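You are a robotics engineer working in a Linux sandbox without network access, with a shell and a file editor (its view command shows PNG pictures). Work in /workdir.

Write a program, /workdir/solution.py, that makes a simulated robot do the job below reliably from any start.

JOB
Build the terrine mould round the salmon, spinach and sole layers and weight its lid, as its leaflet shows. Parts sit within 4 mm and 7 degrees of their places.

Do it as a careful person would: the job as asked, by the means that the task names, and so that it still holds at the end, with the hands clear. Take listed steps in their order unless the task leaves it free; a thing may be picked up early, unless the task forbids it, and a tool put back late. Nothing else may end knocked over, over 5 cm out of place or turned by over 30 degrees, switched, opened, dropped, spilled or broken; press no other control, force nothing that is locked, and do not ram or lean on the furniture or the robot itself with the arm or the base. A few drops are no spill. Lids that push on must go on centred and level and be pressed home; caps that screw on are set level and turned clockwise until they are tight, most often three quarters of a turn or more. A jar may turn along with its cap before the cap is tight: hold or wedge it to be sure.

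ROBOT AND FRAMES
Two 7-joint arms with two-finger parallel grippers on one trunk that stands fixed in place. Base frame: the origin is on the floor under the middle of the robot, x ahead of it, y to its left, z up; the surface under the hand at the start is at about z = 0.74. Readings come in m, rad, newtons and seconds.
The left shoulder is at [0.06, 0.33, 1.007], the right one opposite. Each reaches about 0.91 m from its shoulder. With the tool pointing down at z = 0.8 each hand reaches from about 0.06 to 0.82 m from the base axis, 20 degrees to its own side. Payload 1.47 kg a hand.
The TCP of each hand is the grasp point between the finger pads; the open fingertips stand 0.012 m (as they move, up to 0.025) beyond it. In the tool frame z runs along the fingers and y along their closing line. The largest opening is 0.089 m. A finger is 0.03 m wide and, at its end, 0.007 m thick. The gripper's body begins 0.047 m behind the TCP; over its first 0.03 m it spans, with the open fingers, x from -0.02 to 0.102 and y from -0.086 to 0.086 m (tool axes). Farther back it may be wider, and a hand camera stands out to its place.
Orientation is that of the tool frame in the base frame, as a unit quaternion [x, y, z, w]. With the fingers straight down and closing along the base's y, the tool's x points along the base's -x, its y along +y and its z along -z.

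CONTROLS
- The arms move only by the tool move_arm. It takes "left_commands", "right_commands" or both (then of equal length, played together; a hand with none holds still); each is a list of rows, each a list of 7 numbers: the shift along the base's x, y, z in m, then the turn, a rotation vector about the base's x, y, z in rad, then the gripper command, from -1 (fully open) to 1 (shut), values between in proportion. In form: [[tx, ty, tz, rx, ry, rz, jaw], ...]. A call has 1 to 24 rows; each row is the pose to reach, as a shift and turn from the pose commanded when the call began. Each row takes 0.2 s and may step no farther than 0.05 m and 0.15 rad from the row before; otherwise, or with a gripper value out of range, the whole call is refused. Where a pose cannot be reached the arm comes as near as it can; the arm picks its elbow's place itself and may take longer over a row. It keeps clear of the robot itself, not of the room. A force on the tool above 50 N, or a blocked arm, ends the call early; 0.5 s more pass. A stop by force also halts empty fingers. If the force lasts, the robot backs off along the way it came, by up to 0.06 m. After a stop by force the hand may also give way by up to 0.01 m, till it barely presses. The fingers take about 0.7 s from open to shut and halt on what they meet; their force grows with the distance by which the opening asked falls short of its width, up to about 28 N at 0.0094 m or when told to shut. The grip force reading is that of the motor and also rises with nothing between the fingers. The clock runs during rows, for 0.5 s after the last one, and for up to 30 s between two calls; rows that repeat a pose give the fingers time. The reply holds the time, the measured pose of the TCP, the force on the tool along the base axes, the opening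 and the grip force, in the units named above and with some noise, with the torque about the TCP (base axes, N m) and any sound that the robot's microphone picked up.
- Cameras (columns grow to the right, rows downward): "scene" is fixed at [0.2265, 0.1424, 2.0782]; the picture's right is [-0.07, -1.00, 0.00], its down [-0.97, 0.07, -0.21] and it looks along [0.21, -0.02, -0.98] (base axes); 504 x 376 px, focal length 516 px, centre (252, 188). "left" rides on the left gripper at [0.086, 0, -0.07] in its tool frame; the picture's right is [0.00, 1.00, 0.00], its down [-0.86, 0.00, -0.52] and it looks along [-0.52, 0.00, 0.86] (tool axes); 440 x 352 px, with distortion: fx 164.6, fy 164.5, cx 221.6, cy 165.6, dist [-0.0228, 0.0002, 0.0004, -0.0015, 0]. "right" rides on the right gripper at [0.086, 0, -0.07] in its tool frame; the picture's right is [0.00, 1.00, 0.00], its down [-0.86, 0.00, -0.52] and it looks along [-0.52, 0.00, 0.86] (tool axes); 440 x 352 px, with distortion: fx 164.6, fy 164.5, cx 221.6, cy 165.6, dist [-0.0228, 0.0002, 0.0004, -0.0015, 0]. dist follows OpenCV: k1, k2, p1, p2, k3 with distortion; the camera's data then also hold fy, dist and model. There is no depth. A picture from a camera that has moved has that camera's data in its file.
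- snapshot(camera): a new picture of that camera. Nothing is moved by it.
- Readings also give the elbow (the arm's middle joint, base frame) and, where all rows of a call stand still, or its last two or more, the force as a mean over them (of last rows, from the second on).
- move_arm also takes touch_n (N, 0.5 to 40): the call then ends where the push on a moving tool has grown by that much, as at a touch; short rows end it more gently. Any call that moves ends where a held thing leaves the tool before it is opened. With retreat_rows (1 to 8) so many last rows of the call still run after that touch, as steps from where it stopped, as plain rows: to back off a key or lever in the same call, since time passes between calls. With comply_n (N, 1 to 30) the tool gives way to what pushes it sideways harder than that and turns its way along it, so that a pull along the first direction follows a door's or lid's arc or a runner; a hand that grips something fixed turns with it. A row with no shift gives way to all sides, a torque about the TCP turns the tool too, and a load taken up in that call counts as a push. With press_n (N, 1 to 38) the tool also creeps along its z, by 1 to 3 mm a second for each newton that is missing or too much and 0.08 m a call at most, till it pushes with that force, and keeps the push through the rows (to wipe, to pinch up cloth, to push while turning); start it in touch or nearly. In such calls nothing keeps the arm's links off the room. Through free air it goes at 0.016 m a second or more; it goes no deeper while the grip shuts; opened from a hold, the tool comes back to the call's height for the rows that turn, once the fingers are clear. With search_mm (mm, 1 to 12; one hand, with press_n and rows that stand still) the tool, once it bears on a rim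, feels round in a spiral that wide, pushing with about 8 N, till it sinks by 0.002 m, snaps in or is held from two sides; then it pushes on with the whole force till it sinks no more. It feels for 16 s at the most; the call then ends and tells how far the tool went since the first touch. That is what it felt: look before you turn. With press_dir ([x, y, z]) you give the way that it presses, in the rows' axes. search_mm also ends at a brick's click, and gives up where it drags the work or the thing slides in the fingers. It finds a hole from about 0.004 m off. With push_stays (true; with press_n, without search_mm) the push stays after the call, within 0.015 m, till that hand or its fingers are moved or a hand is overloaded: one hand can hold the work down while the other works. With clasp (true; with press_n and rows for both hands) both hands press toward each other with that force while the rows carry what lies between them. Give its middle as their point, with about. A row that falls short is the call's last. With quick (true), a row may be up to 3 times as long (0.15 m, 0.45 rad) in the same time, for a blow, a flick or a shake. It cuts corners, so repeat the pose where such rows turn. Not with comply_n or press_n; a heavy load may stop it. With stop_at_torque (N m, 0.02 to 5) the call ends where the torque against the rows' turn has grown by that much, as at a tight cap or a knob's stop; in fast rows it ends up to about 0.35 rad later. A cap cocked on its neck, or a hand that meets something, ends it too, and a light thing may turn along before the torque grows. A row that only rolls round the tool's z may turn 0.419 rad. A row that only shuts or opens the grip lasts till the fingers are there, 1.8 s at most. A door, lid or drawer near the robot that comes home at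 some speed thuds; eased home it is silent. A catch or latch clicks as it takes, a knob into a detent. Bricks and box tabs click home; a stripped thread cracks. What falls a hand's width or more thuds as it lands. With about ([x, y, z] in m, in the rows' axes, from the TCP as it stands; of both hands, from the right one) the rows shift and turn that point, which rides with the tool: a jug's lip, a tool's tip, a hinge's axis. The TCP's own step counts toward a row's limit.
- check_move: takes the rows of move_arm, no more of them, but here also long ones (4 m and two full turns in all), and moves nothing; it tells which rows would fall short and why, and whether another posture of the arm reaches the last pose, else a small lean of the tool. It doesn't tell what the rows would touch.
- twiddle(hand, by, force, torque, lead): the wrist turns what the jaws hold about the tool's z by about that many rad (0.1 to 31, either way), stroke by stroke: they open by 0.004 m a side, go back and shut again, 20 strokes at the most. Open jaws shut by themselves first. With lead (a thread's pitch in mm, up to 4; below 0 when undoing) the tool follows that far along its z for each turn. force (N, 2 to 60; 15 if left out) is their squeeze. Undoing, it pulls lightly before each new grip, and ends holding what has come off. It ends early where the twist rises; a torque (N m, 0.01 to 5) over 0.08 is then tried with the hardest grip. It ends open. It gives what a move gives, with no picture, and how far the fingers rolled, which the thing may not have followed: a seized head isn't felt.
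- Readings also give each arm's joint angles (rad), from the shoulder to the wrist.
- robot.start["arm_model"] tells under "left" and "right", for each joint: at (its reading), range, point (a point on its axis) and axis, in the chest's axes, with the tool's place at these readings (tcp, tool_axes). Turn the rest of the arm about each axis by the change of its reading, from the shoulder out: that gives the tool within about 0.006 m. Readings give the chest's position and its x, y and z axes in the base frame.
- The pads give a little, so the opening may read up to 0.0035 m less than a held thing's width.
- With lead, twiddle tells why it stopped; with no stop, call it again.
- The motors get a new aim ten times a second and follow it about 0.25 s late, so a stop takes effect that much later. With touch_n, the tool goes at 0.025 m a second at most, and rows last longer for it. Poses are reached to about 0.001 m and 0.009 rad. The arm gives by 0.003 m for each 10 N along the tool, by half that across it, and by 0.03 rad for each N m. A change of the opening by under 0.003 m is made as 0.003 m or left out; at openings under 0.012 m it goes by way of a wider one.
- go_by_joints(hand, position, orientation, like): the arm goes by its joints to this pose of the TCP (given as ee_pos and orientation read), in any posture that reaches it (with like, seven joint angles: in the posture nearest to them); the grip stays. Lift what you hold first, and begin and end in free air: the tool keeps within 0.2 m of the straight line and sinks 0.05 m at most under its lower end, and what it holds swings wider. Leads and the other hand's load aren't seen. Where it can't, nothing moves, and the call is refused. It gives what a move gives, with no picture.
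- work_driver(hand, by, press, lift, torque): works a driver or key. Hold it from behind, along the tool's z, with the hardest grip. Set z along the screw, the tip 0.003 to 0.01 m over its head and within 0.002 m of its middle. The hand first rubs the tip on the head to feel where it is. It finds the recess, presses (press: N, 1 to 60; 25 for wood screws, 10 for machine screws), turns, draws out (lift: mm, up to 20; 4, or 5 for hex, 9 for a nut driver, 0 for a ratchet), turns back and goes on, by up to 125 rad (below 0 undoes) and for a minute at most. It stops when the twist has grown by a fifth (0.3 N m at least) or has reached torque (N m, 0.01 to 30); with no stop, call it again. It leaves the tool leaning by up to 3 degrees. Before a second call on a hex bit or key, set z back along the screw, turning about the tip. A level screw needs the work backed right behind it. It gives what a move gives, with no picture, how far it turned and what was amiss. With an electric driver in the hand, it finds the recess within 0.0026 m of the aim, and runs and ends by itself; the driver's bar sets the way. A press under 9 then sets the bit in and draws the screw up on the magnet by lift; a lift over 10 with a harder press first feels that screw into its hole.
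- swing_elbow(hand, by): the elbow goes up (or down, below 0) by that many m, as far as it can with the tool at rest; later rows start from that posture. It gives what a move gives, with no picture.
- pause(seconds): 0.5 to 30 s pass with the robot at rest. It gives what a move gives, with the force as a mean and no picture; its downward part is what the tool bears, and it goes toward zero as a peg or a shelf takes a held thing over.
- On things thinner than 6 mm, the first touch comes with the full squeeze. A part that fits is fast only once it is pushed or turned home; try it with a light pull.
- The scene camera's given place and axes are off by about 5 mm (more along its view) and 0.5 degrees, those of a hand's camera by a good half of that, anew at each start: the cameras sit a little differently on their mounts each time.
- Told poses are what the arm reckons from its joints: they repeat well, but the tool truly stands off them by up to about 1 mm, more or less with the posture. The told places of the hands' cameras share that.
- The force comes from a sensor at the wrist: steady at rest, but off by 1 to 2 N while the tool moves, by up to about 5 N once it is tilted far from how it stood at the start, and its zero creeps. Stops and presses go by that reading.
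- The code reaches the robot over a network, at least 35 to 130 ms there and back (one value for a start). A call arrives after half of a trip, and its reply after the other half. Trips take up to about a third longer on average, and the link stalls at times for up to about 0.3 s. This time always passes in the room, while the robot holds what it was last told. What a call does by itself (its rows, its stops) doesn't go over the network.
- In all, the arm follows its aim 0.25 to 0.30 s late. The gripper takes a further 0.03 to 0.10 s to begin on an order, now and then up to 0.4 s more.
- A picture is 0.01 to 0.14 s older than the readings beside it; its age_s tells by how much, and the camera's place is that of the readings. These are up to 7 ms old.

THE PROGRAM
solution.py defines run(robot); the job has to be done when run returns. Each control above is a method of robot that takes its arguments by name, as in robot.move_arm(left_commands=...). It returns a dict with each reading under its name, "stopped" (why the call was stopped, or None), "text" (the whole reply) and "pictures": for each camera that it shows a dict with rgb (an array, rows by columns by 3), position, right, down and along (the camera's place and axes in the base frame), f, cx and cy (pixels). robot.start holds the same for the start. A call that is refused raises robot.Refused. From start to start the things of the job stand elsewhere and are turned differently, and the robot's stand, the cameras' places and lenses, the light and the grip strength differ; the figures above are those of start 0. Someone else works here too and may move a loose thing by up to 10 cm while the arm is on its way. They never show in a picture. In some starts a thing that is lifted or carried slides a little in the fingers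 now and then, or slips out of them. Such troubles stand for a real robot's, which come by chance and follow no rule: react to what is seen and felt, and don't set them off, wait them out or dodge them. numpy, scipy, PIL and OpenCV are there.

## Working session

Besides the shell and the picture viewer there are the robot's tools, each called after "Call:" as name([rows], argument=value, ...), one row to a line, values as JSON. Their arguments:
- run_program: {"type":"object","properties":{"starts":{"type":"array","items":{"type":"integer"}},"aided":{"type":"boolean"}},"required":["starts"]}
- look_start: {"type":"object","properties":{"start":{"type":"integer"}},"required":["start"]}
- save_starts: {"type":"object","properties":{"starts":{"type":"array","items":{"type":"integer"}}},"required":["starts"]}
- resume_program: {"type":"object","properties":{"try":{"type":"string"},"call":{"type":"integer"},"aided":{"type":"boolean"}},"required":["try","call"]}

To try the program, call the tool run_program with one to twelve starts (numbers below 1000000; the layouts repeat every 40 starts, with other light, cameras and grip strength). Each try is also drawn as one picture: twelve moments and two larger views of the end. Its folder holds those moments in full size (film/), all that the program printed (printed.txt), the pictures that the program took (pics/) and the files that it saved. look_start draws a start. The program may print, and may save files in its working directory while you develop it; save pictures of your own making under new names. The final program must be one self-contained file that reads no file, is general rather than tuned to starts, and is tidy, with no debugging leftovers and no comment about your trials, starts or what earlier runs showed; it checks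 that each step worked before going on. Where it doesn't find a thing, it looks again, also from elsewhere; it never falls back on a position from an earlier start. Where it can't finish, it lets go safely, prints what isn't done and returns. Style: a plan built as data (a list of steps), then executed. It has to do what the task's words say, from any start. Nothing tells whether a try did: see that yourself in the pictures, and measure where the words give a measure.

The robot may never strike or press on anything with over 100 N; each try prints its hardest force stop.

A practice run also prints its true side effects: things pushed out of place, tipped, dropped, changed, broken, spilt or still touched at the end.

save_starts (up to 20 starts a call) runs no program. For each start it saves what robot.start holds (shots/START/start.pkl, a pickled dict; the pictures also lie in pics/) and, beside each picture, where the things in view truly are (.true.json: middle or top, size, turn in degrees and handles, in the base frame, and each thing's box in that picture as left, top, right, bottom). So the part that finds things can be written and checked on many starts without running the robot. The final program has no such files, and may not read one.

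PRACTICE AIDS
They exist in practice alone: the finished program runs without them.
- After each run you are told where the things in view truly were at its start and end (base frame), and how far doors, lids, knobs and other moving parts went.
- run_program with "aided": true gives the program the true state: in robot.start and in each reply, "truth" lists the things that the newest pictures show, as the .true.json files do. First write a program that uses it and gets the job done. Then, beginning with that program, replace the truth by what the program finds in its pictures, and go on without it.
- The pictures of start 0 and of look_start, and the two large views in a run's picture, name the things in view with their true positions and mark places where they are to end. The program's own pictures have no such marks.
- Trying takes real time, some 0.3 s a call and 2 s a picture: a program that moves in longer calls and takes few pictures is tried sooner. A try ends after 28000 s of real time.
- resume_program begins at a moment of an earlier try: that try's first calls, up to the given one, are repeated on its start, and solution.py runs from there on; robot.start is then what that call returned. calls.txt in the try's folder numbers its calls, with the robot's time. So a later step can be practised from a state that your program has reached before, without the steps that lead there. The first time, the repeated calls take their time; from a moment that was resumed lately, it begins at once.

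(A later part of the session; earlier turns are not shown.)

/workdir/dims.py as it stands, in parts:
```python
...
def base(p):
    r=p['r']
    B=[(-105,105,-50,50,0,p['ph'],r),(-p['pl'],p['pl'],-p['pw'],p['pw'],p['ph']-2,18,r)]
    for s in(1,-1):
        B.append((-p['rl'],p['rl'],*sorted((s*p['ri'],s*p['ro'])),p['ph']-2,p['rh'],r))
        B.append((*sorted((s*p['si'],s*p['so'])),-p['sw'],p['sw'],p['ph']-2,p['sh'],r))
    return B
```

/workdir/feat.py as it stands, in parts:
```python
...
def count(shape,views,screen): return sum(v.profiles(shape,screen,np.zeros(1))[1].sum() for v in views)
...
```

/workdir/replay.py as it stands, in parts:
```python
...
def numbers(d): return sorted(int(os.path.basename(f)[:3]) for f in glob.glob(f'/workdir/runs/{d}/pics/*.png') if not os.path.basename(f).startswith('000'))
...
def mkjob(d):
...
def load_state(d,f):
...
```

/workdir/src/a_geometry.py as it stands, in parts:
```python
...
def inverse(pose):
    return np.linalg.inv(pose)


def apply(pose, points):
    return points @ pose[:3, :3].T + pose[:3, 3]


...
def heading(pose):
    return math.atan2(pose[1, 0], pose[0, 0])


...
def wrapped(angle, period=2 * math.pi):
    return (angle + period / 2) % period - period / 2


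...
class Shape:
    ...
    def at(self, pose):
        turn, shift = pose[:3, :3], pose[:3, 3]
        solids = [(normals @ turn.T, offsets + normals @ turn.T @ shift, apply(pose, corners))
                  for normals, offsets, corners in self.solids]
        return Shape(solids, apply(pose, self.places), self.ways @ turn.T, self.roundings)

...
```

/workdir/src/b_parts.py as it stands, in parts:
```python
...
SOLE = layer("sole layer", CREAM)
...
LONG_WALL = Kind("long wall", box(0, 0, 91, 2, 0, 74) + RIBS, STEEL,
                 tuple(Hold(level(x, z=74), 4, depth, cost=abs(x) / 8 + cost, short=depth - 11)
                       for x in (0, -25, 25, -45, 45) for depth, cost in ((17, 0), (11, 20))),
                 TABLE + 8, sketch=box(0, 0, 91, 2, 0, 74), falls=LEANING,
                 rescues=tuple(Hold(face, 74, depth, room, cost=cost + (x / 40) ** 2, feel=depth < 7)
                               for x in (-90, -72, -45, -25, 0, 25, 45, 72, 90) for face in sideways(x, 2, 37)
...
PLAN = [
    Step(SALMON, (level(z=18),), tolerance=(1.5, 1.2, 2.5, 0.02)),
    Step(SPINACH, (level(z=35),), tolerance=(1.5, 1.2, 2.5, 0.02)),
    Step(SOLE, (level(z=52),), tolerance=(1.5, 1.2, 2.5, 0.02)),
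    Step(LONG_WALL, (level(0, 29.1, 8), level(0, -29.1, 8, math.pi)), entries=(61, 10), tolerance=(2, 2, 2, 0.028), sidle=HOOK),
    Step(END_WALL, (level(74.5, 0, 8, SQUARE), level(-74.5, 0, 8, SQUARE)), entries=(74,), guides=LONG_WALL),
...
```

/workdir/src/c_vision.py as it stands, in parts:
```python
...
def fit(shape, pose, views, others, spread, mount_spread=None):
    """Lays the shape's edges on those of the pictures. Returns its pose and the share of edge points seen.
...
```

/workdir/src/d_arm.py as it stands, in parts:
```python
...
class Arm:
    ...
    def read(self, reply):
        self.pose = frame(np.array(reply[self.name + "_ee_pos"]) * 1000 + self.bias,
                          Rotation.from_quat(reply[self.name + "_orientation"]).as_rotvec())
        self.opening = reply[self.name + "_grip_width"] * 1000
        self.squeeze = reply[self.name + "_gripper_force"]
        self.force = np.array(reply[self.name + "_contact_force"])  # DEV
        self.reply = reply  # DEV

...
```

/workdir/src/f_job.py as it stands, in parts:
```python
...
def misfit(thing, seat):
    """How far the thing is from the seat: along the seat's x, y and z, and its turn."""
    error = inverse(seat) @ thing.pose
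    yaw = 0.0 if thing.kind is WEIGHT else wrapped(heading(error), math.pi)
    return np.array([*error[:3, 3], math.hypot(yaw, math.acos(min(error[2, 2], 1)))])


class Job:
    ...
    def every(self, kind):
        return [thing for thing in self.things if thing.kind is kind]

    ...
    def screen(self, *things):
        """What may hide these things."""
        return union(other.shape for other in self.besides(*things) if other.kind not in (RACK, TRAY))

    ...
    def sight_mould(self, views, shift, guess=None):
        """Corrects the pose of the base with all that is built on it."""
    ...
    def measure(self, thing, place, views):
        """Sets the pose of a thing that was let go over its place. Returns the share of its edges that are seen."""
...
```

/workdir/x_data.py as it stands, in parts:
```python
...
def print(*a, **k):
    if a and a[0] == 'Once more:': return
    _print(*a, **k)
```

Call:
run_program(starts=[300,301,302,303,304,305,306,307,308,309])

```text
start 300: the program ran to its end; ended at 1148 s after 608 calls; force stops 0; side effects: none; picture: runs/050_start300/film.png
truly, at the start (base frame, m): mould base middle [0.656, -0.023, 0.749], turned -91.0 degrees; long wall middle [0.663, 0.218, 0.785], turned -83.0 degrees; end wall middle [0.61, 0.257, 0.785], turned -83.0 degrees; wall clamp middle [0.51, 0.259, 0.761], turned -92.0 degrees; long wall middle [0.71, 0.223, 0.785], turned -83.0 degrees; end wall middle [0.62, 0.168, 0.785], turned -83.0 degrees; wall clamp middle [0.538, 0.114, 0.761], turned -35.0 degrees; salmon layer middle [0.656, -0.279, 0.752], turned -89.0 degrees; spinach layer middle [0.734, -0.277, 0.752], turned -89.0 degrees; sole layer middle [0.578, -0.28, 0.752], turned -89.0 degrees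; press lid middle [0.508, -0.051, 0.759], turned -54.0 degrees; press weight middle [0.807, 0.157, 0.755], turned -28.0 degrees; press weight middle [0.792, 0.008, 0.755], turned 84.0 degrees; draining rack middle [0.639, 0.215, 0.75], turned -83.0 degrees
truly, at the end (base frame, m): mould base middle [0.656, -0.023, 0.749], turned -91.0 degrees; long wall middle [0.627, -0.022, 0.785], turned 89.0 degrees; end wall middle [0.654, -0.098, 0.785], turned 179.0 degrees; wall clamp middle [0.658, 0.051, 0.817], turned -91.0 degrees; long wall middle [0.686, -0.024, 0.785], turned 89.0 degrees; end wall middle [0.659, 0.052, 0.785], turned 179.0 degrees; wall clamp middle [0.655, -0.097, 0.817], turned 89.0 degrees; press lid middle [0.656, -0.023, 0.827], turned 89.0 degrees; press weight middle [0.655, -0.061, 0.833], turned -119.0 degrees; press weight middle [0.657, 0.014, 0.833], turned 1.0 degrees; wire rack middle [0.556, 0.49, 0.755], turned -90.0 degrees; wood chip cup middle [0.524, 0.637, 0.75], turned -90.0 degrees; spirit burner middle [0.606, 0.637, 0.758], turned -90.0 degrees; drip plate middle [0.716, 0.495, 0.757], turned -90.0 degrees; fillet tray middle [0.656, -0.279, 0.744], turned -89.0 degrees; sardine middle [0.533, 0.773, 0.752], turned -90.0 degrees
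Once more: the spinach layer is not where it was
Once more: the long wall has slid to the fingertips
The mould is built.

start 301: the program ran to its end; ended at 738 s after 415 calls; force stops 0; side effects: none; picture: runs/050_start301/film.png
truly, at the start (base frame, m): mould base middle [0.68, 0.031, 0.749], turned -111.0 degrees; long wall middle [0.677, 0.269, 0.785], turned -94.0 degrees; end wall middle [0.633, 0.318, 0.785], turned -94.0 degrees; wall clamp middle [0.477, 0.37, 0.757], turned -178.0 degrees; long wall middle [0.725, 0.266, 0.785], turned -94.0 degrees; end wall middle [0.626, 0.228, 0.785], turned -94.0 degrees; wall clamp middle [0.503, 0.166, 0.757], turned 30.0 degrees; salmon layer middle [0.624, -0.228, 0.752], turned -91.0 degrees; spinach layer middle [0.702, -0.23, 0.752], turned -91.0 degrees; sole layer middle [0.546, -0.226, 0.752], turned -91.0 degrees; press lid middle [0.55, 0.039, 0.759], turned -87.0 degrees; press weight middle [0.829, 0.111, 0.755], turned -26.0 degrees; press weight middle [0.839, -0.053, 0.755], turned -11.0 degrees; draining rack middle [0.653, 0.271, 0.75], turned -94.0 degrees; fillet tray middle [0.624, -0.228, 0.744], turned -91.0 degrees; wire rack middle [0.556, 0.54, 0.755], turned -90.0 degrees
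truly, at the end (base frame, m): mould base middle [0.68, 0.031, 0.749], turned -111.0 degrees; long wall middle [0.707, 0.021, 0.785], turned -111.0 degrees; end wall middle [0.654, -0.039, 0.785], turned 159.0 degrees; wall clamp middle [0.705, 0.1, 0.817], turned -111.0 degrees; long wall middle [0.653, 0.041, 0.785], turned 70.0 degrees; end wall middle [0.706, 0.1, 0.785], turned 159.0 degrees; wall clamp middle [0.654, -0.039, 0.817], turned 69.0 degrees; press lid middle [0.679, 0.031, 0.827], turned 69.0 degrees; press weight middle [0.666, -0.004, 0.833], turned -129.0 degrees; press weight middle [0.692, 0.066, 0.833], turned 43.0 degrees; wire rack middle [0.556, 0.54, 0.755], turned -90.0 degrees; wood chip cup middle [0.524, 0.687, 0.75], turned -90.0 degrees; spirit burner middle [0.606, 0.687, 0.758], turned -90.0 degrees; draining rack middle [0.653, 0.271, 0.75], turned -94.0 degrees; fillet tray middle [0.624, -0.228, 0.744], turned -91.0 degrees; drip plate middle [0.716, 0.545, 0.757], turned -90.0 degrees
The mould is built.

start 302: the program ran to its end; ended at 789 s after 432 calls; force stops 0; side effects: none; picture: runs/050_start302/film.png
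truly, at the start (base frame, m): mould base middle [0.589, 0.016, 0.749], turned -91.0 degrees; long wall middle [0.57, 0.265, 0.785], turned -90.0 degrees; end wall middle [0.522, 0.31, 0.785], turned -90.0 degrees; wall clamp middle [0.407, 0.143, 0.757], turned -65.0 degrees; long wall middle [0.618, 0.265, 0.785], turned -90.0 degrees; end wall middle [0.522, 0.22, 0.785], turned -90.0 degrees; wall clamp middle [0.652, 0.408, 0.757], turned -172.0 degrees; salmon layer middle [0.558, -0.226, 0.752], turned -89.0 degrees; spinach layer middle [0.636, -0.226, 0.752], turned -89.0 degrees; sole layer middle [0.48, -0.227, 0.752], turned -89.0 degrees; press lid middle [0.476, 0.001, 0.759], turned -84.0 degrees; press weight middle [0.751, 0.079, 0.755], turned -162.0 degrees; press weight middle [0.751, -0.113, 0.755], turned 83.0 degrees; draining rack middle [0.546, 0.265, 0.75], turned -90.0 degrees; fillet tray middle [0.558, -0.226, 0.744], turned -89.0 degrees; wire rack middle [0.456, 0.54, 0.755], turned -90.0 degrees
truly, at the end (base frame, m): mould base middle [0.589, 0.016, 0.749], turned -91.0 degrees; long wall middle [0.56, 0.016, 0.785], turned 89.0 degrees; end wall middle [0.588, -0.059, 0.785], turned 179.0 degrees; wall clamp middle [0.59, 0.09, 0.817], turned 89.0 degrees; long wall middle [0.618, 0.015, 0.785], turned -91.0 degrees; end wall middle [0.592, 0.09, 0.785], turned -1.0 degrees; wall clamp middle [0.587, -0.058, 0.817], turned -91.0 degrees; press lid middle [0.59, 0.015, 0.827], turned -91.0 degrees; press weight middle [0.589, -0.023, 0.833], turned 110.0 degrees; press weight middle [0.59, 0.053, 0.833], turned 21.0 degrees; wire rack middle [0.456, 0.54, 0.755], turned -90.0 degrees; wood chip cup middle [0.424, 0.687,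 0.75], turned -90.0 degrees; drip plate middle [0.616, 0.545, 0.757], turned -90.0 degrees; spirit burner middle [0.506, 0.687, 0.758], turned -90.0 degrees; draining rack middle [0.546, 0.265, 0.75], turned -90.0 degrees; fillet tray middle [0.558, -0.226, 0.744], turned -89.0 degrees
Once more: the left arm was stopped: stopped in row 4 (left hand): the held thing left the tool; the commanded pose is now the measured one
The mould is built.

start 303: the program ran to its end; ended at 793 s after 426 calls; force stops 0; side effects: none; picture: runs/050_start303/film.png
truly, at the start (base frame, m): mould base middle [0.527, 0.084, 0.749], turned 93.0 degrees; long wall middle [0.52, 0.315, 0.785], turned -90.0 degrees; end wall middle [0.472, 0.36, 0.785], turned -90.0 degrees; wall clamp middle [0.337, 0.19, 0.757], turned -103.0 degrees; long wall middle [0.568, 0.315, 0.785], turned -90.0 degrees; end wall middle [0.472, 0.27, 0.785], turned -90.0 degrees; wall clamp middle [0.325, 0.056, 0.757], turned -165.0 degrees; salmon layer middle [0.488, -0.135, 0.752], turned -89.0 degrees; spinach layer middle [0.566, -0.133, 0.752], turned -89.0 degrees; sole layer middle [0.41, -0.136, 0.752], turned -89.0 degrees; press lid middle [0.399, 0.071, 0.759], turned -106.0 degrees; press weight middle [0.635, 0.352, 0.755], turned -162.0 degrees; press weight middle [0.646, 0.141, 0.755], turned -88.0 degrees; draining rack middle [0.496, 0.315, 0.75], turned -90.0 degrees; fillet tray middle [0.488, -0.135, 0.744], turned -89.0 degrees; fish terrine leaflet middle [0.795, 0.144, 0.873], turned -86.0 degrees
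truly, at the end (base frame, m): mould base middle [0.527, 0.084, 0.749], turned 93.0 degrees; long wall middle [0.498, 0.082, 0.785], turned 93.0 degrees; end wall middle [0.531, 0.01, 0.785], turned -176.0 degrees; wall clamp middle [0.523, 0.158, 0.817], turned -86.0 degrees; long wall middle [0.556, 0.086, 0.785], turned -87.0 degrees; end wall middle [0.523, 0.158, 0.785], turned -176.0 degrees; wall clamp middle [0.532, 0.009, 0.817], turned -86.0 degrees; press lid middle [0.527, 0.084, 0.827], turned -86.0 degrees; press weight middle [0.53, 0.047, 0.833], turned 141.0 degrees; press weight middle [0.525, 0.121, 0.833], turned -166.0 degrees; wire rack middle [0.406, 0.59, 0.755], turned -90.0 degrees; draining rack middle [0.496, 0.315, 0.75], turned -90.0 degrees; drip plate middle [0.566, 0.595, 0.757], turned -90.0 degrees; press ram middle [0.561, -0.628, 0.789], turned -90.0 degrees; strainer basket middle [0.681, -0.584, 0.781], turned -90.0 degrees; fillet tray middle [0.488, -0.135, 0.744], turned -89.0 degrees
Once more: the left arm was stopped: stopped in row 4 (left hand): the held thing left the tool; the commanded pose is now the measured one
The mould is built.

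start 304: the program ran to its end; ended at 703 s after 401 calls; force stops 0; side effects: none; picture: runs/050_start304/film.png
truly, at the start (base frame, m): mould base middle [0.644, 0.025, 0.749], turned -93.0 degrees; long wall middle [0.615, 0.274, 0.785], turned -91.0 degrees; end wall middle [0.568, 0.32, 0.785], turned -91.0 degrees; wall clamp middle [0.449, 0.361, 0.757], turned 148.0 degrees; long wall middle [0.663, 0.273, 0.785], turned -91.0 degrees; end wall middle [0.566, 0.23, 0.785], turned -91.0 degrees; wall clamp middle [0.432, 0.233, 0.757], turned 164.0 degrees; salmon layer middle [0.629, -0.195, 0.752], turned -94.0 degrees; spinach layer middle [0.707, -0.201, 0.752], turned -94.0 degrees; sole layer middle [0.551, -0.19, 0.752], turned -94.0 degrees; press lid middle [0.493, 0.056, 0.759], turned -124.0 degrees; press weight middle [0.781, 0.001, 0.755], turned 170.0 degrees; press weight middle [0.776, 0.132, 0.755], turned 74.0 degrees; draining rack middle [0.591, 0.275, 0.75], turned -91.0 degrees; fillet tray middle [0.629, -0.195, 0.744], turned -94.0 degrees
truly, at the end (base frame, m): mould base middle [0.644, 0.025, 0.749], turned -93.0 degrees; long wall middle [0.616, 0.027, 0.785], turned 87.0 degrees; end wall middle [0.641, -0.049, 0.785], turned 177.0 degrees; wall clamp middle [0.649, 0.099, 0.817], turned -93.0 degrees; long wall middle [0.673, 0.024, 0.785], turned 87.0 degrees; end wall middle [0.649, 0.1, 0.785], turned 177.0 degrees; wall clamp middle [0.64, -0.049, 0.817], turned -93.0 degrees; press lid middle [0.645, 0.026, 0.827], turned -93.0 degrees; press weight middle [0.643, -0.011, 0.833], turned 84.0 degrees; press weight middle [0.648, 0.063, 0.833], turned -19.0 degrees; wire rack middle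 [0.506, 0.54, 0.755], turned -90.0 degrees; draining rack middle [0.591, 0.275, 0.75], turned -91.0 degrees; drip plate middle [0.666, 0.545, 0.757], turned -90.0 degrees; press ram middle [0.661, -0.678, 0.789], turned -90.0 degrees
The mould is built.

start 305: the program ran to its end; ended at 721 s after 400 calls; force stops 0; side effects: none; picture: runs/050_start305/film.png
truly, at the start (base frame, m): mould base middle [0.643, -0.022, 0.749], turned -97.0 degrees; long wall middle [0.617, 0.243, 0.785], turned -101.0 degrees; end wall middle [0.579, 0.296, 0.785], turned -101.0 degrees; wall clamp middle [0.439, 0.139, 0.757], turned -155.0 degrees; long wall middle [0.664, 0.233, 0.785], turned -101.0 degrees; end wall middle [0.561, 0.208, 0.785], turned -101.0 degrees; wall clamp middle [0.508, 0.138, 0.761], turned 149.0 degrees; salmon layer middle [0.581, -0.243, 0.752], turned -89.0 degrees; spinach layer middle [0.659, -0.241, 0.752], turned -89.0 degrees; sole layer middle [0.503, -0.244, 0.752], turned -89.0 degrees; press lid middle [0.495, -0.008, 0.759], turned -91.0 degrees; press weight middle [0.75, 0.082, 0.755], turned -66.0 degrees; press weight middle [0.764, 0.001, 0.755], turned -30.0 degrees; fillet tray middle [0.581, -0.243, 0.744], turned -89.0 degrees; draining rack middle [0.593, 0.248, 0.75], turned -101.0 degrees
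truly, at the end (base frame, m): mould base middle [0.643, -0.022, 0.749], turned -97.0 degrees; long wall middle [0.614, -0.019, 0.785], turned 83.0 degrees; end wall middle [0.634, -0.097, 0.785], turned 173.0 degrees; wall clamp middle [0.634, -0.096, 0.817], turned -97.0 degrees; long wall middle [0.672, -0.026, 0.785], turned 83.0 degrees; end wall middle [0.653, 0.052, 0.785], turned 173.0 degrees; wall clamp middle [0.653, 0.052, 0.817], turned -96.0 degrees; press lid middle [0.643, -0.023, 0.827], turned -96.0 degrees; press weight middle [0.647, 0.014, 0.833], turned 175.0 degrees; press weight middle [0.638, -0.061, 0.833], turned -120.0 degrees; wire rack middle [0.506, 0.49, 0.755], turned -90.0 degrees; wood chip cup middle [0.474, 0.637, 0.75], turned -90.0 degrees; spirit burner middle [0.556, 0.637, 0.758], turned -90.0 degrees; drip plate middle [0.666, 0.495, 0.757], turned -90.0 degrees; fillet tray middle [0.581, -0.243, 0.744], turned -89.0 degrees; draining rack middle [0.593, 0.248, 0.75], turned -101.0 degrees
The mould is built.

start 306: the program ran to its end; ended at 735 s after 404 calls; force stops 0; side effects: none; picture: runs/050_start306/film.png
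truly, at the start (base frame, m): mould base middle [0.685, 0.031, 0.749], turned -90.0 degrees; long wall middle [0.655, 0.251, 0.785], turned -90.0 degrees; end wall middle [0.607, 0.296, 0.785], turned -90.0 degrees; wall clamp middle [0.485, 0.127, 0.757], turned -28.0 degrees; long wall middle [0.703, 0.251, 0.785], turned -90.0 degrees; end wall middle [0.607, 0.206, 0.785], turned -90.0 degrees; wall clamp middle [0.533, 0.404, 0.757], turned -55.0 degrees; salmon layer middle [0.671, -0.209, 0.752], turned -79.0 degrees; spinach layer middle [0.748, -0.194, 0.752], turned -79.0 degrees; sole layer middle [0.594, -0.223, 0.752], turned -79.0 degrees; press lid middle [0.552, -0.005, 0.759], turned -131.0 degrees; press weight middle [0.786, 0.193, 0.755], turned 11.0 degrees; press weight middle [0.803, 0.123, 0.755], turned -175.0 degrees; fillet tray middle [0.671, -0.209, 0.744], turned -79.0 degrees; draining rack middle [0.631, 0.251, 0.75], turned -90.0 degrees
truly, at the end (base frame, m): mould base middle [0.685, 0.031, 0.749], turned -90.0 degrees; long wall middle [0.655, 0.03, 0.785], turned 90.0 degrees; end wall middle [0.685, -0.044, 0.785], turned -180.0 degrees; wall clamp middle [0.684, -0.044, 0.817], turned 90.0 degrees; long wall middle [0.713, 0.031, 0.785], turned 90.0 degrees; end wall middle [0.685, 0.105, 0.785], turned -180.0 degrees; wall clamp middle [0.685, 0.105, 0.817], turned -90.0 degrees; sole layer middle [0.684, 0.031, 0.8], turned 91.0 degrees; press lid middle [0.686, 0.031, 0.827], turned -90.0 degrees; press weight middle [0.687, 0.068, 0.833], turned -71.0 degrees; press weight middle [0.686, -0.007, 0.833], turned 104.0 degrees; wire rack middle [0.556, 0.54, 0.755], turned -90.0 degrees; wood chip cup middle [0.524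, 0.687, 0.75], turned -90.0 degrees; spirit burner middle [0.606, 0.687, 0.758], turned -90.0 degrees; draining rack middle [0.631, 0.251, 0.75], turned -90.0 degrees; drip plate middle [0.716, 0.545, 0.757], turned -90.0 degrees
The mould is built.

start 307: the program ran to its end; ended at 703 s after 399 calls; force stops 0; side effects: none; picture: runs/050_start307/film.png
truly, at the start (base frame, m): mould base middle [0.56, 0.065, 0.749], turned -90.0 degrees; long wall middle [0.52, 0.315, 0.785], turned -90.0 degrees; end wall middle [0.472, 0.36, 0.785], turned -90.0 degrees; wall clamp middle [0.37, 0.094, 0.757], turned 25.0 degrees; long wall middle [0.568, 0.315, 0.785], turned -90.0 degrees; end wall middle [0.472, 0.27, 0.785], turned -90.0 degrees; wall clamp middle [0.684, 0.268, 0.757], turned 44.0 degrees; salmon layer middle [0.523, -0.182, 0.752], turned -91.0 degrees; spinach layer middle [0.601, -0.184, 0.752], turned -91.0 degrees; sole layer middle [0.445, -0.181, 0.752], turned -91.0 degrees; press lid middle [0.454, 0.109, 0.759], turned -86.0 degrees; press weight middle [0.343, 0.213, 0.755], turned -49.0 degrees; press weight middle [0.695, -0.039, 0.755], turned 49.0 degrees; fillet tray middle [0.523, -0.182, 0.744], turned -91.0 degrees; draining rack middle [0.496, 0.315, 0.75], turned -90.0 degrees
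truly, at the end (base frame, m): mould base middle [0.56, 0.065, 0.749], turned -90.0 degrees; long wall middle [0.531, 0.064, 0.785], turned 90.0 degrees; end wall middle [0.56, -0.01, 0.785], turned -180.0 degrees; wall clamp middle [0.561, 0.14, 0.817], turned 90.0 degrees; long wall middle [0.59, 0.065, 0.785], turned -90.0 degrees; end wall middle [0.559, 0.139, 0.785], turned -179.0 degrees; wall clamp middle [0.56, -0.01, 0.817], turned 90.0 degrees; press lid middle [0.561, 0.064, 0.827], turned -89.0 degrees; press weight middle [0.561, 0.027, 0.833], turned 4.0 degrees; press weight middle [0.56, 0.102, 0.833], turned -19.0 degrees; wire rack middle [0.406, 0.59, 0.755], turned -90.0 degrees; draining rack middle [0.496, 0.315, 0.75], turned -90.0 degrees; drip plate middle [0.566, 0.595, 0.757], turned -90.0 degrees; press ram middle [0.561, -0.628, 0.789], turned -90.0 degrees; spirit burner middle [0.456, 0.737, 0.758], turned -90.0 degrees; fillet tray middle [0.523, -0.182, 0.744], turned -91.0 degrees
The mould is built.

start 308: the program ran to its end; ended at 720 s after 399 calls; force stops 0; side effects: none; picture: runs/050_start308/film.png
truly, at the start (base frame, m): mould base middle [0.518, 0.02, 0.749], turned -91.0 degrees; long wall middle [0.49, 0.249, 0.785], turned -89.0 degrees; end wall middle [0.442, 0.293, 0.785], turned -89.0 degrees; wall clamp middle [0.628, 0.277, 0.757], turned -78.0 degrees; long wall middle [0.538, 0.249, 0.785], turned -89.0 degrees; end wall middle [0.443, 0.203, 0.785], turned -89.0 degrees; wall clamp middle [0.341, 0.227, 0.757], turned 173.0 degrees; salmon layer middle [0.467, -0.211, 0.752], turned -81.0 degrees; spinach layer middle [0.544, -0.199, 0.752], turned -81.0 degrees;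 sole layer middle [0.39, -0.222, 0.752], turned -81.0 degrees; press lid middle [0.382, 0.007, 0.759], turned -122.0 degrees; press weight middle [0.691, 0.064, 0.755], turned 73.0 degrees; press weight middle [0.674, -0.021, 0.755], turned -36.0 degrees; draining rack middle [0.466, 0.248, 0.75], turned -89.0 degrees; fillet tray middle [0.467, -0.211, 0.744], turned -81.0 degrees; wire rack middle [0.406, 0.54, 0.755], turned -90.0 degrees
truly, at the end (base frame, m): mould base middle [0.518, 0.02, 0.749], turned -91.0 degrees; long wall middle [0.489, 0.02, 0.785], turned 89.0 degrees; end wall middle [0.518, -0.055, 0.785], turned 179.0 degrees; wall clamp middle [0.519, 0.094, 0.817], turned -90.0 degrees; long wall middle [0.547, 0.02, 0.785], turned -91.0 degrees; end wall middle [0.52, 0.094, 0.785], turned 179.0 degrees; wall clamp middle [0.517, -0.055, 0.817], turned -91.0 degrees; press lid middle [0.52, 0.02, 0.827], turned -91.0 degrees; press weight middle [0.52, -0.017, 0.833], turned 147.0 degrees; press weight middle [0.521, 0.057, 0.833], turned -119.0 degrees; wire rack middle [0.406, 0.54, 0.755], turned -90.0 degrees; drip plate middle [0.566, 0.545, 0.757], turned -90.0 degrees; wood chip cup middle [0.374, 0.687, 0.75], turned -90.0 degrees; draining rack middle [0.466, 0.248, 0.75], turned -89.0 degrees; fillet tray middle [0.467, -0.211, 0.744], turned -81.0 degrees; press ram middle [0.561, -0.678, 0.789], turned -90.0 degrees
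The mould is built.

start 309: the program ran to its end; ended at 863 s after 461 calls; force stops 0; side effects: none; picture: runs/050_start309/film.png
truly, at the start (base frame, m): mould base middle [0.491, -0.092, 0.749], turned 93.0 degrees; long wall middle [0.559, 0.194, 0.785], turned -116.0 degrees; end wall middle [0.535, 0.255, 0.785], turned -116.0 degrees; wall clamp middle [0.365, 0.284, 0.757], turned 20.0 degrees; long wall middle [0.602, 0.173, 0.785], turned -116.0 degrees; end wall middle [0.496, 0.174, 0.785], turned -116.0 degrees; wall clamp middle [0.611, 0.035, 0.757], turned -79.0 degrees; salmon layer middle [0.486, -0.31, 0.752], turned -90.0 degrees; spinach layer middle [0.564, -0.31, 0.752], turned -90.0 degrees; sole layer middle [0.408, -0.31, 0.752], turned -90.0 degrees; press lid middle [0.354, 0.104, 0.759], turned 101.0 degrees; press weight middle [0.658, -0.308, 0.755], turned 174.0 degrees; press weight middle [0.598, -0.078, 0.755], turned 174.0 degrees; draining rack middle [0.537, 0.204, 0.75], turned -116.0 degrees; fillet tray middle [0.486, -0.31, 0.744], turned -90.0 degrees; wire rack middle [0.406, 0.44, 0.755], turned -90.0 degrees
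truly, at the end (base frame, m): mould base middle [0.491, -0.092, 0.749], turned 93.0 degrees; long wall middle [0.462, -0.094, 0.785], turned 93.0 degrees; end wall middle [0.495, -0.167, 0.785], turned -177.0 degrees; wall clamp middle [0.495, -0.167, 0.817], turned 93.0 degrees; long wall middle [0.52, -0.09, 0.785], turned -87.0 degrees; end wall middle [0.488, -0.017, 0.785], turned -177.0 degrees; wall clamp middle [0.488, -0.018, 0.817], turned 93.0 degrees; press lid middle [0.491, -0.093, 0.827], turned 93.0 degrees; press weight middle [0.489, -0.056, 0.833], turned -63.0 degrees; press weight middle [0.492, -0.131, 0.833], turned 110.0 degrees; wire rack middle [0.406, 0.44, 0.755], turned -90.0 degrees; drip plate middle [0.566, 0.445, 0.757], turned -90.0 degrees; fillet tray middle [0.486, -0.31, 0.744], turned -90.0 degrees; draining rack middle [0.537, 0.204, 0.75], turned -116.0 degrees; press ram middle [0.561, -0.778, 0.789], turned -90.0 degrees
Once more: the right arm was stopped: stopped in row 5 (right hand): the held thing left the tool; the commanded pose is now the measured one
The mould is built.
```

```bash
cd /workdir; rm -rf src_050; cp -r src src_050; cp solution.py /tmp/final_050.py; ls runs/050_start300; cat runs/050_start300/printed.txt | cut -c1-200 | head; cat ev.py | head -30
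```

```text
calls.txt
film
film.png
pics
printed.txt
solution.py
Once more: the spinach layer is not where it was
Once more: the long wall has slid to the fingertips
The mould is built.
import glob,re,sys
for f in sorted(sum((glob.glob(f'runs/{p}*/log.txt') for p in sys.argv[1:]),[])):
    L=open(f).read().splitlines(); cur=''; since=[]; seen=False
    for l in L:
        l=re.sub(r' +',' ',l).replace('[ ','[').strip()
        if l.startswith('CHOOSE'): cur=l; since=[]; seen=False
        if l.startswith('slip'): since=[]; t0=tl
        if l.startswith('move'):
            tl=float(re.search(r' t ([\d.]+)',l).group(1)); since.append(l)
        if 'TROUBLE' in l and ('left the tool' in l or 'not in the fingers' in l):
            m=since[-1]
            g=[float(x) for x in re.search(r'\[(.*?)\]',m).group(1).split()]; e=[float(x) for x in re.search(r'err \[(.*?)\]',m).group(1).split()]
            print(f[5:-8],'OUT',' '.join(cur.split()[1:3]),'move#',len(since),'dt %.1f'%(tl-t0),'at',[round(a+b) for a,b in zip(g,e)],'from',re.search(r'\[(.*?)\]',cur).group(1),re.search(r'tilt \S+',cur).group(0),re.search(r'row \d+',l).group(0) if 'row' in l else '')
        if l.startswith('load') and not seen and '[' not in l:
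            v=float(l.split()[-2]); sc=float(l.split()[-1].split('/')[0])
            if v>2.2 or v<-2.7: print(f[5:-8],'SLIDE',l,re.search(r'tilt \S+',cur).group(0)); seen=True
```

View /workdir/runs/050_start300/film.png

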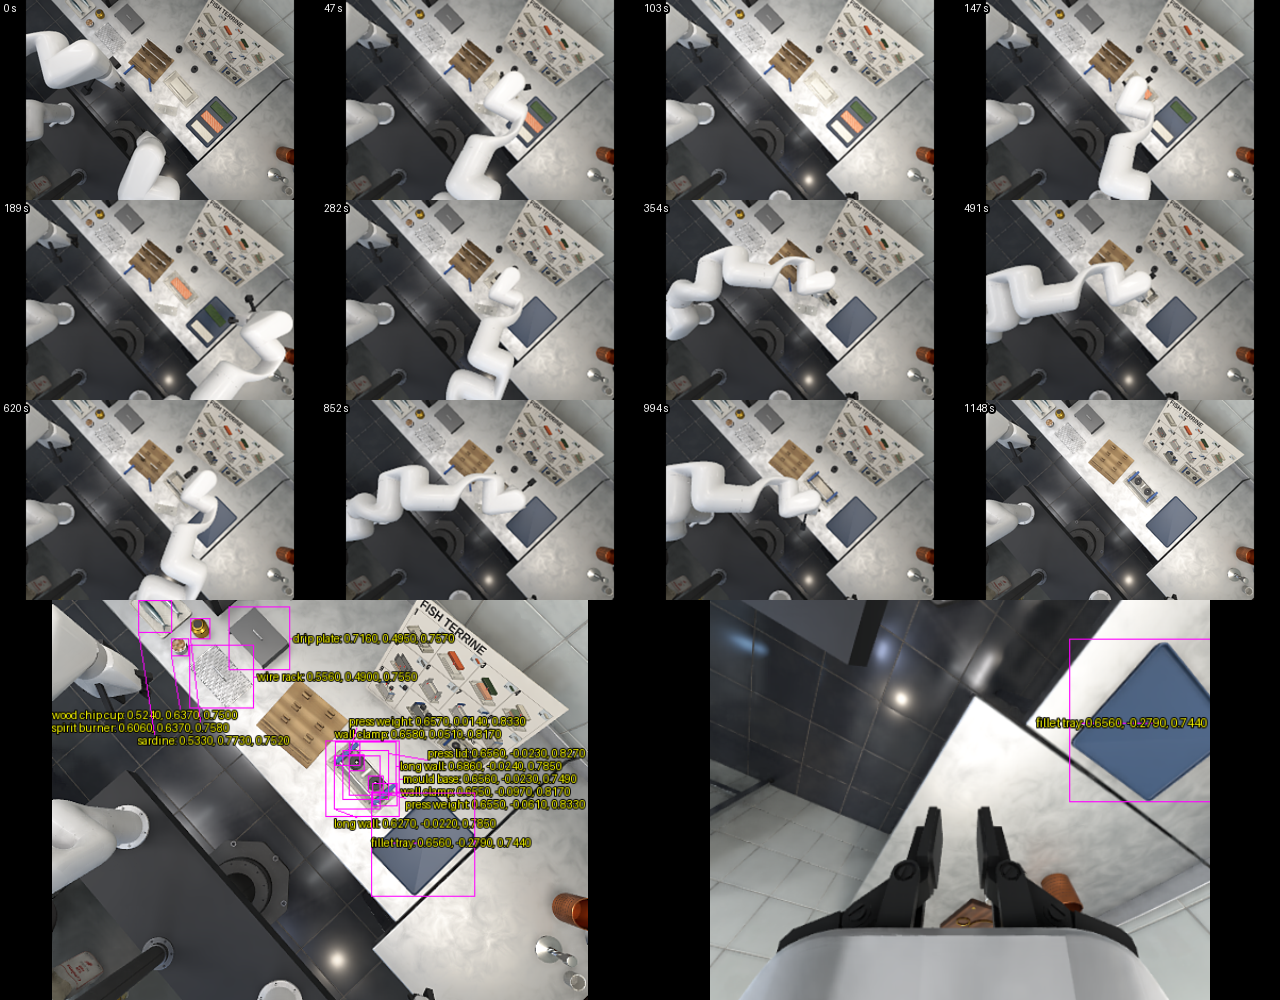

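```bash
cd /workdir; cat > meas.py <<'E'
import numpy as np
# base x y yaw | long x y yaw ×2 | end ×2 | clamp ×2 | lid | weight ×2 (true end poses from the run's reply, mm and degrees)
D={300:"656 -23 -91|627 -22 89|686 -24 89|654 -98 179|659 52 179|658 51 -91|655 -97 89|656 -23 89|655 -61|657 14",
301:"680 31 -111|707 21 -111|653 41 70|654 -39 159|706 100 159|705 100 -111|654 -39 69|679 31 69|666 -4|692 66",
302:"589 16 -91|560 16 89|618 15 -91|588 -59 179|592 90 -1|590 90 89|587 -58 -91|590 15 -91|589 -23|590 53",
303:"527 84 93|498 82 93|556 86 -87|531 10 -176|523 158 -176|523 158 -86|532 9 -86|527 84 -86|530 47|525 121",
304:"644 25 -93|616 27 87|673 24 87|641 -49 177|649 100 177|649 99 -93|640 -49 -93|645 26 -93|643 -11|648 63",
305:"643 -22 -97|614 -19 83|672 -26 83|634 -97 173|653 52 173|634 -96 -97|653 52 -96|643 -23 -96|647 14|638 -61",
306:"685 31 -90|655 30 90|713 31 90|685 -44 -180|685 105 -180|684 -44 90|685 105 -90|686 31 -90|687 68|686 -7",
307:"560 65 -90|531 64 90|590 65 -90|560 -10 -180|559 139 -179|561 140 90|560 -10 90|561 64 -89|561 27|560 102",
308:"518 20 -91|489 20 89|547 20 -91|518 -55 179|520 94 179|519 94 -90|517 -55 -91|520 20 -91|520 -17|521 57",
309:"491 -92 93|462 -94 93|520 -90 -87|495 -167 -177|488 -17 -177|495 -167 93|488 -18 93|491 -93 93|489 -56|492 -131"}
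S=[(0,29.1,0)]*2+[(74.5,0,90)]*2+[(74.5,0,0)]*2+[(0,0,0)]+[(37.5,0,0)]*2
for s,t in D.items():
    r=[list(map(float,p.split())) for p in t.split('|')]; b=r[0]; a=np.radians(b[2]); R=np.array([[np.cos(a),np.sin(a)],[-np.sin(a),np.cos(a)]])
    e=[np.linalg.norm(abs(R@(np.array(p[:2])-b[:2]))-q[:2]) for p,q in zip(r[1:],S)]
    y=[abs((p[2]-b[2]-q[2]+90)%180-90) for p,q in zip(r[1:],S) if len(p)>2]
    print(s,'worst %.1f mm %.0f deg'%(max(e),max(y)),end=' | ')
E
python3 meas.py; echo; head -c 600 runs/050_start302/calls.txt; echo; for s in 302 303 309; do grep -n "left the tool" runs/050_start$s/calls.txt | cut -c1-160; done
```

```text
300 worst 1.8 mm 0 deg | 301 worst 1.8 mm 1 deg | 302 worst 1.8 mm 0 deg | 303 worst 1.3 mm 1 deg | 304 worst 2.1 mm 0 deg | 305 worst 1.8 mm 1 deg | 306 worst 2.1 mm 0 deg | 307 worst 1.4 mm 1 deg | 308 worst 2.7 mm 1 deg | 309 worst 1.8 mm 0 deg | 
1 2.6 s go_by_joints
2 4.1 s go_by_joints
3 4.2 s snapshot
4 5.6 s go_by_joints
5 5.7 s snapshot
6 9.5 s go_by_joints
7 9.6 s snapshot
8 13.2 s go_by_joints
9 14.9 s go_by_joints
10 15.0 s snapshot
11 16.4 s go_by_joints
12 16.5 s snapshot
13 20.3 s go_by_joints
14 20.4 s snapshot
15 26.1 s move_arm
16 29.6 s go_by_joints
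17 30.8 s move_arm
18 30.9 s snapshot
19 34.8 s move_arm
20 34.9 s snapshot
21 38.9 s move_arm
22 38.9 s snapshot
23 46.8 s move_arm
24 51.4 s go_by_joints
25 52.4 s move_arm
26 55.1 s go_by_joints
27 57.0 s move_arm
28 57.0 s snapshot
29 61.0 s move_arm
30 61.1 s snapshot
31
```

```bash
cd /workdir; cat > chk.py <<'E'
import glob,os,sys,json,cv2,numpy as np
B={300:(656,-23),301:(680,31),302:(589,16),303:(527,84),304:(644,25),305:(643,-22),306:(685,31),307:(560,65),308:(518,20),309:(491,-92)}
def crop(f,spot,r=62,k=2):
    p=json.load(open(f[:-3]+'json')); d=np.array(spot)/1e3-p['position']; z=d@p['along']
    u,v=int(p['f']*(d@p['right'])/z+p['cx']),int(p['f']*(d@p['down'])/z+p['cy'])
    im=cv2.copyMakeBorder(cv2.imread(f),200,200,200,200,0)[v+200-r:v+200+r,u+200-r:u+200+r]
    return cv2.resize(im,(2*r*k,2*r*k),interpolation=cv2.INTER_CUBIC)
tiles=[]
for s,b in B.items():
    F=sorted(glob.glob(f'runs/050_start{s}/pics/*.png')); F=[f for f in F if not os.path.basename(f).startswith('000')]
    near=[]
    for f in F[12:]:
        p=json.load(open(f[:-3]+'json')); near.append((f,np.array(p['position'])*1e3))
    # first picture with a long wall held over the base: the camera is high and near the base after a visit to the rack
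    seen=False
    for f,c in near:
        if c[1]-b[1]>130: seen=True
        if seen and np.hypot(c[0]-b[0],c[1]-b[1])<125: break
    t=crop(f,(*b,785)); cv2.putText(t,f'{s} {os.path.basename(f)[:3]}',(3,14),0,.5,(0,255,255),1); tiles.append(t)
    C=[l.split()[-1] for l in open(f'runs/050_start{s}/calls.txt')]; T=[l.split()[1] for l in open(f'runs/050_start{s}/calls.txt')]
    pat=['go_by_joints','snapshot','move_arm','snapshot','move_arm','snapshot']
    print(s,[(i+1,T[i]) for i in range(32,len(C)) if C[i:i+6]==pat])
cv2.imwrite('v/layers.png',np.vstack([np.hstack(tiles[:5]),np.hstack(tiles[5:])]))
E
python3 chk.py
```

```text
300 [(75, '169.6'), (82, '184.9'), (272, '531.5'), (279, '547.0')]
301 []
302 [(236, '410.6'), (243, '425.9')]
303 [(107, '208.9'), (115, '226.9')]
304 []
305 []
306 []
307 []
308 []
309 [(54, '139.0'), (61, '153.9')]
```

View /workdir/v/layers.png

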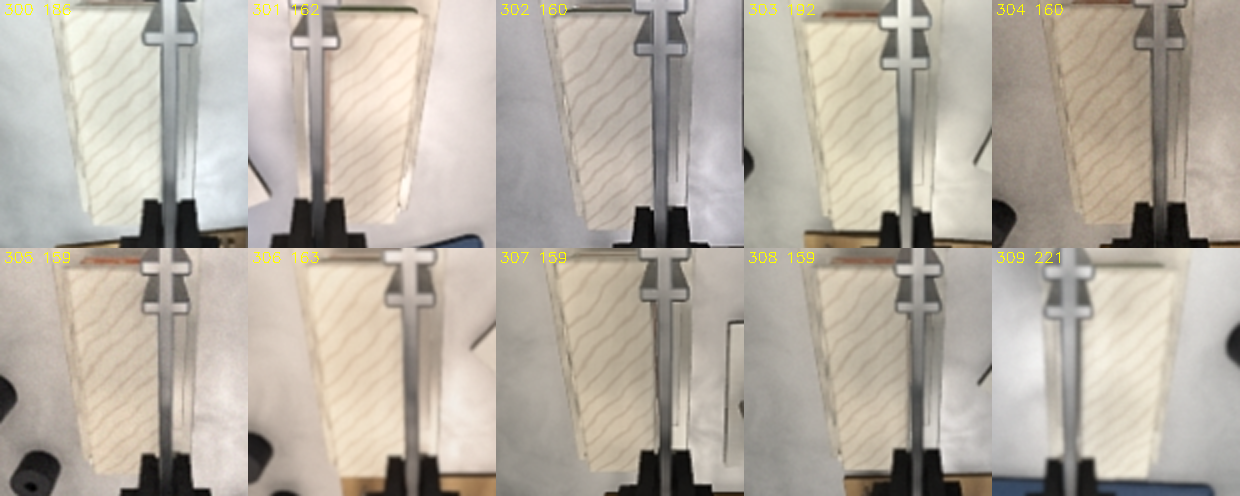

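```bash
cd /workdir; python3 - <<'E'
import glob,os,cv2,numpy as np
out=[]
for s,call in ((300,82),(300,279),(302,243),(303,115),(309,61)):
    C=[l.split()[-1] for l in open(f'runs/050_start{s}/calls.txt')]
    F=[f for f in sorted(glob.glob(f'runs/050_start{s}/pics/*.png')) if not os.path.basename(f).startswith('000')]
    k=C[:call].count('snapshot')
    im=cv2.imread(F[k])[:290]; cv2.putText(im,f'{s} {os.path.basename(F[k])}',(3,14),0,.5,(0,255,255),1); out.append(im)
out.append(np.zeros_like(out[0]))
cv2.imwrite('v/slips.png',np.vstack([np.hstack(out[:3]),np.hstack(out[3:])]))
E
```

```text
(no output)
```

View /workdir/v/slips.png

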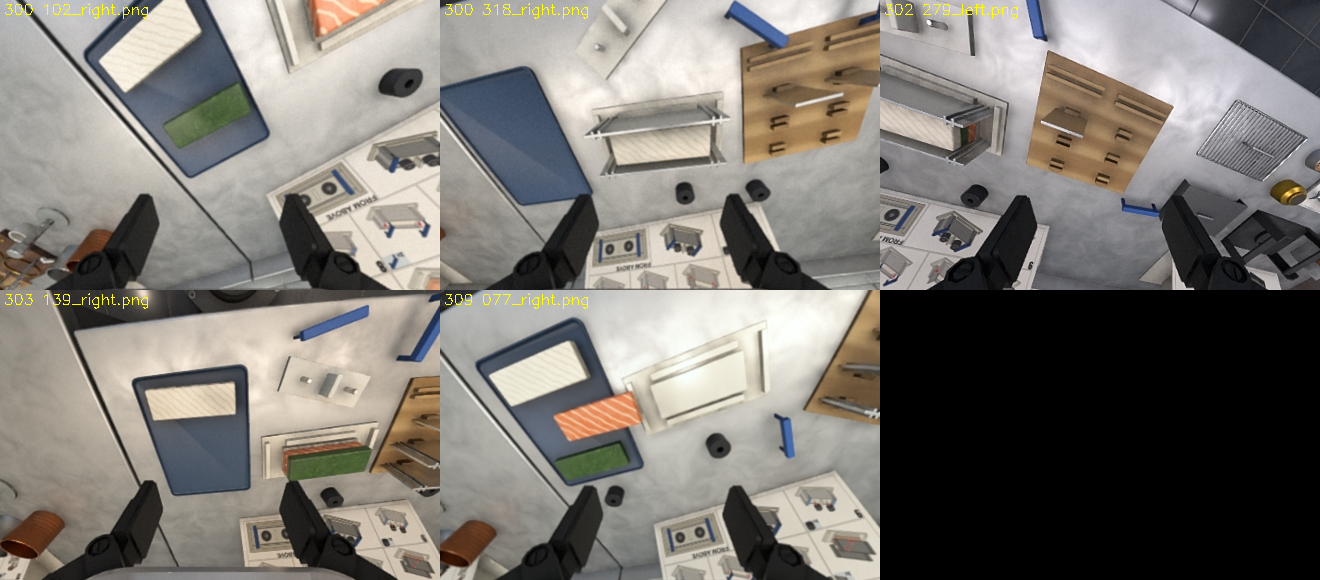

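```bash
cd /workdir; python3 - <<'E'
import glob,os,json,cv2,numpy as np
exec(open('chk.py').read().split('tiles=[]')[0])
s=300;b=B[s]
C=[l.split()[-1] for l in open(f'runs/050_start{s}/calls.txt')]
F=[f for f in sorted(glob.glob(f'runs/050_start{s}/pics/*.png')) if not os.path.basename(f).startswith('000')]
calls=[i+1 for i,c in enumerate(C) if c=='snapshot']
tiles=[];line=''
for f,c in zip(F,calls):
    if not 135<c<470: continue
    p=json.load(open(f[:-3]+'json')); pos=np.array(p['position'])*1e3
    across=abs(p['right'][1])>0.95 and abs(pos[1]-b[1])<25 and abs(pos[0]-b[0])<40
    if across:
        d=np.array((*b,790))/1e3-p['position']; z=d@p['along']; u,v=int(p['f']*(d@p['right'])/z+p['cx']),int(p['f']*(d@p['down'])/z+p['cy'])
        t=cv2.resize(cv2.copyMakeBorder(cv2.imread(f),99,99,99,99,0)[v+99-58:v+99+58,u+99-140:u+99+140],(420,174),interpolation=cv2.INTER_CUBIC); cv2.putText(t,f'{c}{p_ if (p_:=f.split("_")[-1][0]) else ""}',(3,14),0,.5,(0,0,255),1); tiles.append(t)
while len(tiles)%3: tiles.append(np.zeros_like(tiles[0]))
cv2.imwrite('v/w300.png',np.vstack([np.hstack(tiles[i:i+3]) for i in range(0,len(tiles),3)])); print(len(tiles))
E
```

```text
9
```

View /workdir/v/w300.png

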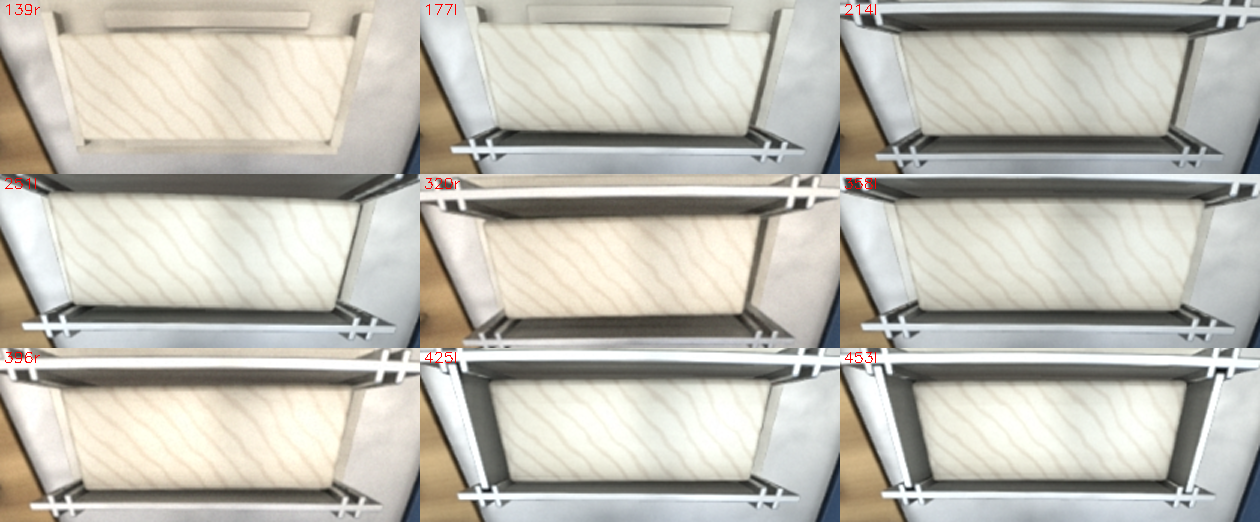

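```bash
cd /workdir; cat > r10.py <<'E'
from replay import *
d='050_start300'; job=mkjob(d); N=numbers(d)
C=[l.split()[-1] for l in open(f'runs/{d}/calls.txt')]; calls=[i+1 for i,c in enumerate(C) if c=='snapshot']; at=dict(zip(calls,N))
for st in PLAN[:3]:
    t=job.every(st.kind)[0]; t.place=st.places[0]; t.pose=job.base.pose@t.place
W=job.every(LONG_WALL); sole=job.every(SOLE)[0]
pickle.dump(([(t.kind.name,t.pose,t.place) for t in job.things],[a.mount for a in job.arms]),open('/tmp/s300.pkl','wb'))
E
cat > r11.py <<'E'
from replay import *
d='050_start300'; job=load_state(d,'/tmp/s300.pkl'); N=numbers(d)
C=[l.split()[-1] for l in open(f'runs/{d}/calls.txt')]; calls=[i+1 for i,c in enumerate(C) if c=='snapshot']; at=dict(zip(calls,N))
W=job.every(LONG_WALL); sole=job.every(SOLE)[0]; P=PLAN[3].places
near=0 if (job.base.pose@P[0])[0,3]<(job.base.pose@P[1])[0,3] else 1
print('base yaw',np.degrees(heading(job.base.pose)))
for c in (139,177,214,251,320,358,396):
    views=job.views([at[calls[calls.index(c)-1]],at[c]])
    for v in views: v.arm.opening=16
    todo=[] if c==139 else [(W[0],P[1-near])] if c==177 else [(W[0],P[1-near]),(W[1],P[near])]
    for w,p in todo: w.place=p; w.pose=job.base.pose@p
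    job.sight_mould(views,1.5); line=f'{c}: '
    for w,p in todo:
        sh=job.measure(w,p,views); m=misfit(w,job.base.pose@p); line+='%s foot %.1f,%.1f yaw %.0f top %.1f (%.2f) | '%('far' if w is W[0] else 'near',m[0],m[1],1e3*wrapped(heading(inverse(job.base.pose@p)@w.pose),math.pi),apply(inverse(job.base.pose@p)@w.pose,np.array([0,0,74]))[1],sh)
    pose,sh=fit(SOLE.shape,job.base.pose@sole.place,views,job.screen(sole),(2,2,.6,.004,.004,.02)); e=inverse(job.base.pose@sole.place)@pose
    print(line,'sole',e[:3,3].round(1),'yaw %.0f'%(heading(e)*1e3),'(%.2f)'%sh)
E
export OMP_NUM_THREADS=1; python3 r10.py; python3 r11.py
```

```text
base yaw 88.69835760525568
139:  sole [ 0.9 -0.2 -0.6] yaw -1 (0.71)Traceback (most recent call last):
  File "/workdir/r11.py", line 12, in <module>
    job.sight_mould(views,1.5); line=f'{c}: '
    ~~~~~~~~~~~~~~~^^^^^^^^^^^
  File "/workdir/src/f_job.py", line 268, in sight_mould
    raise Trouble("the mould is not where it was")
dev.Trouble: the mould is not where it was
```

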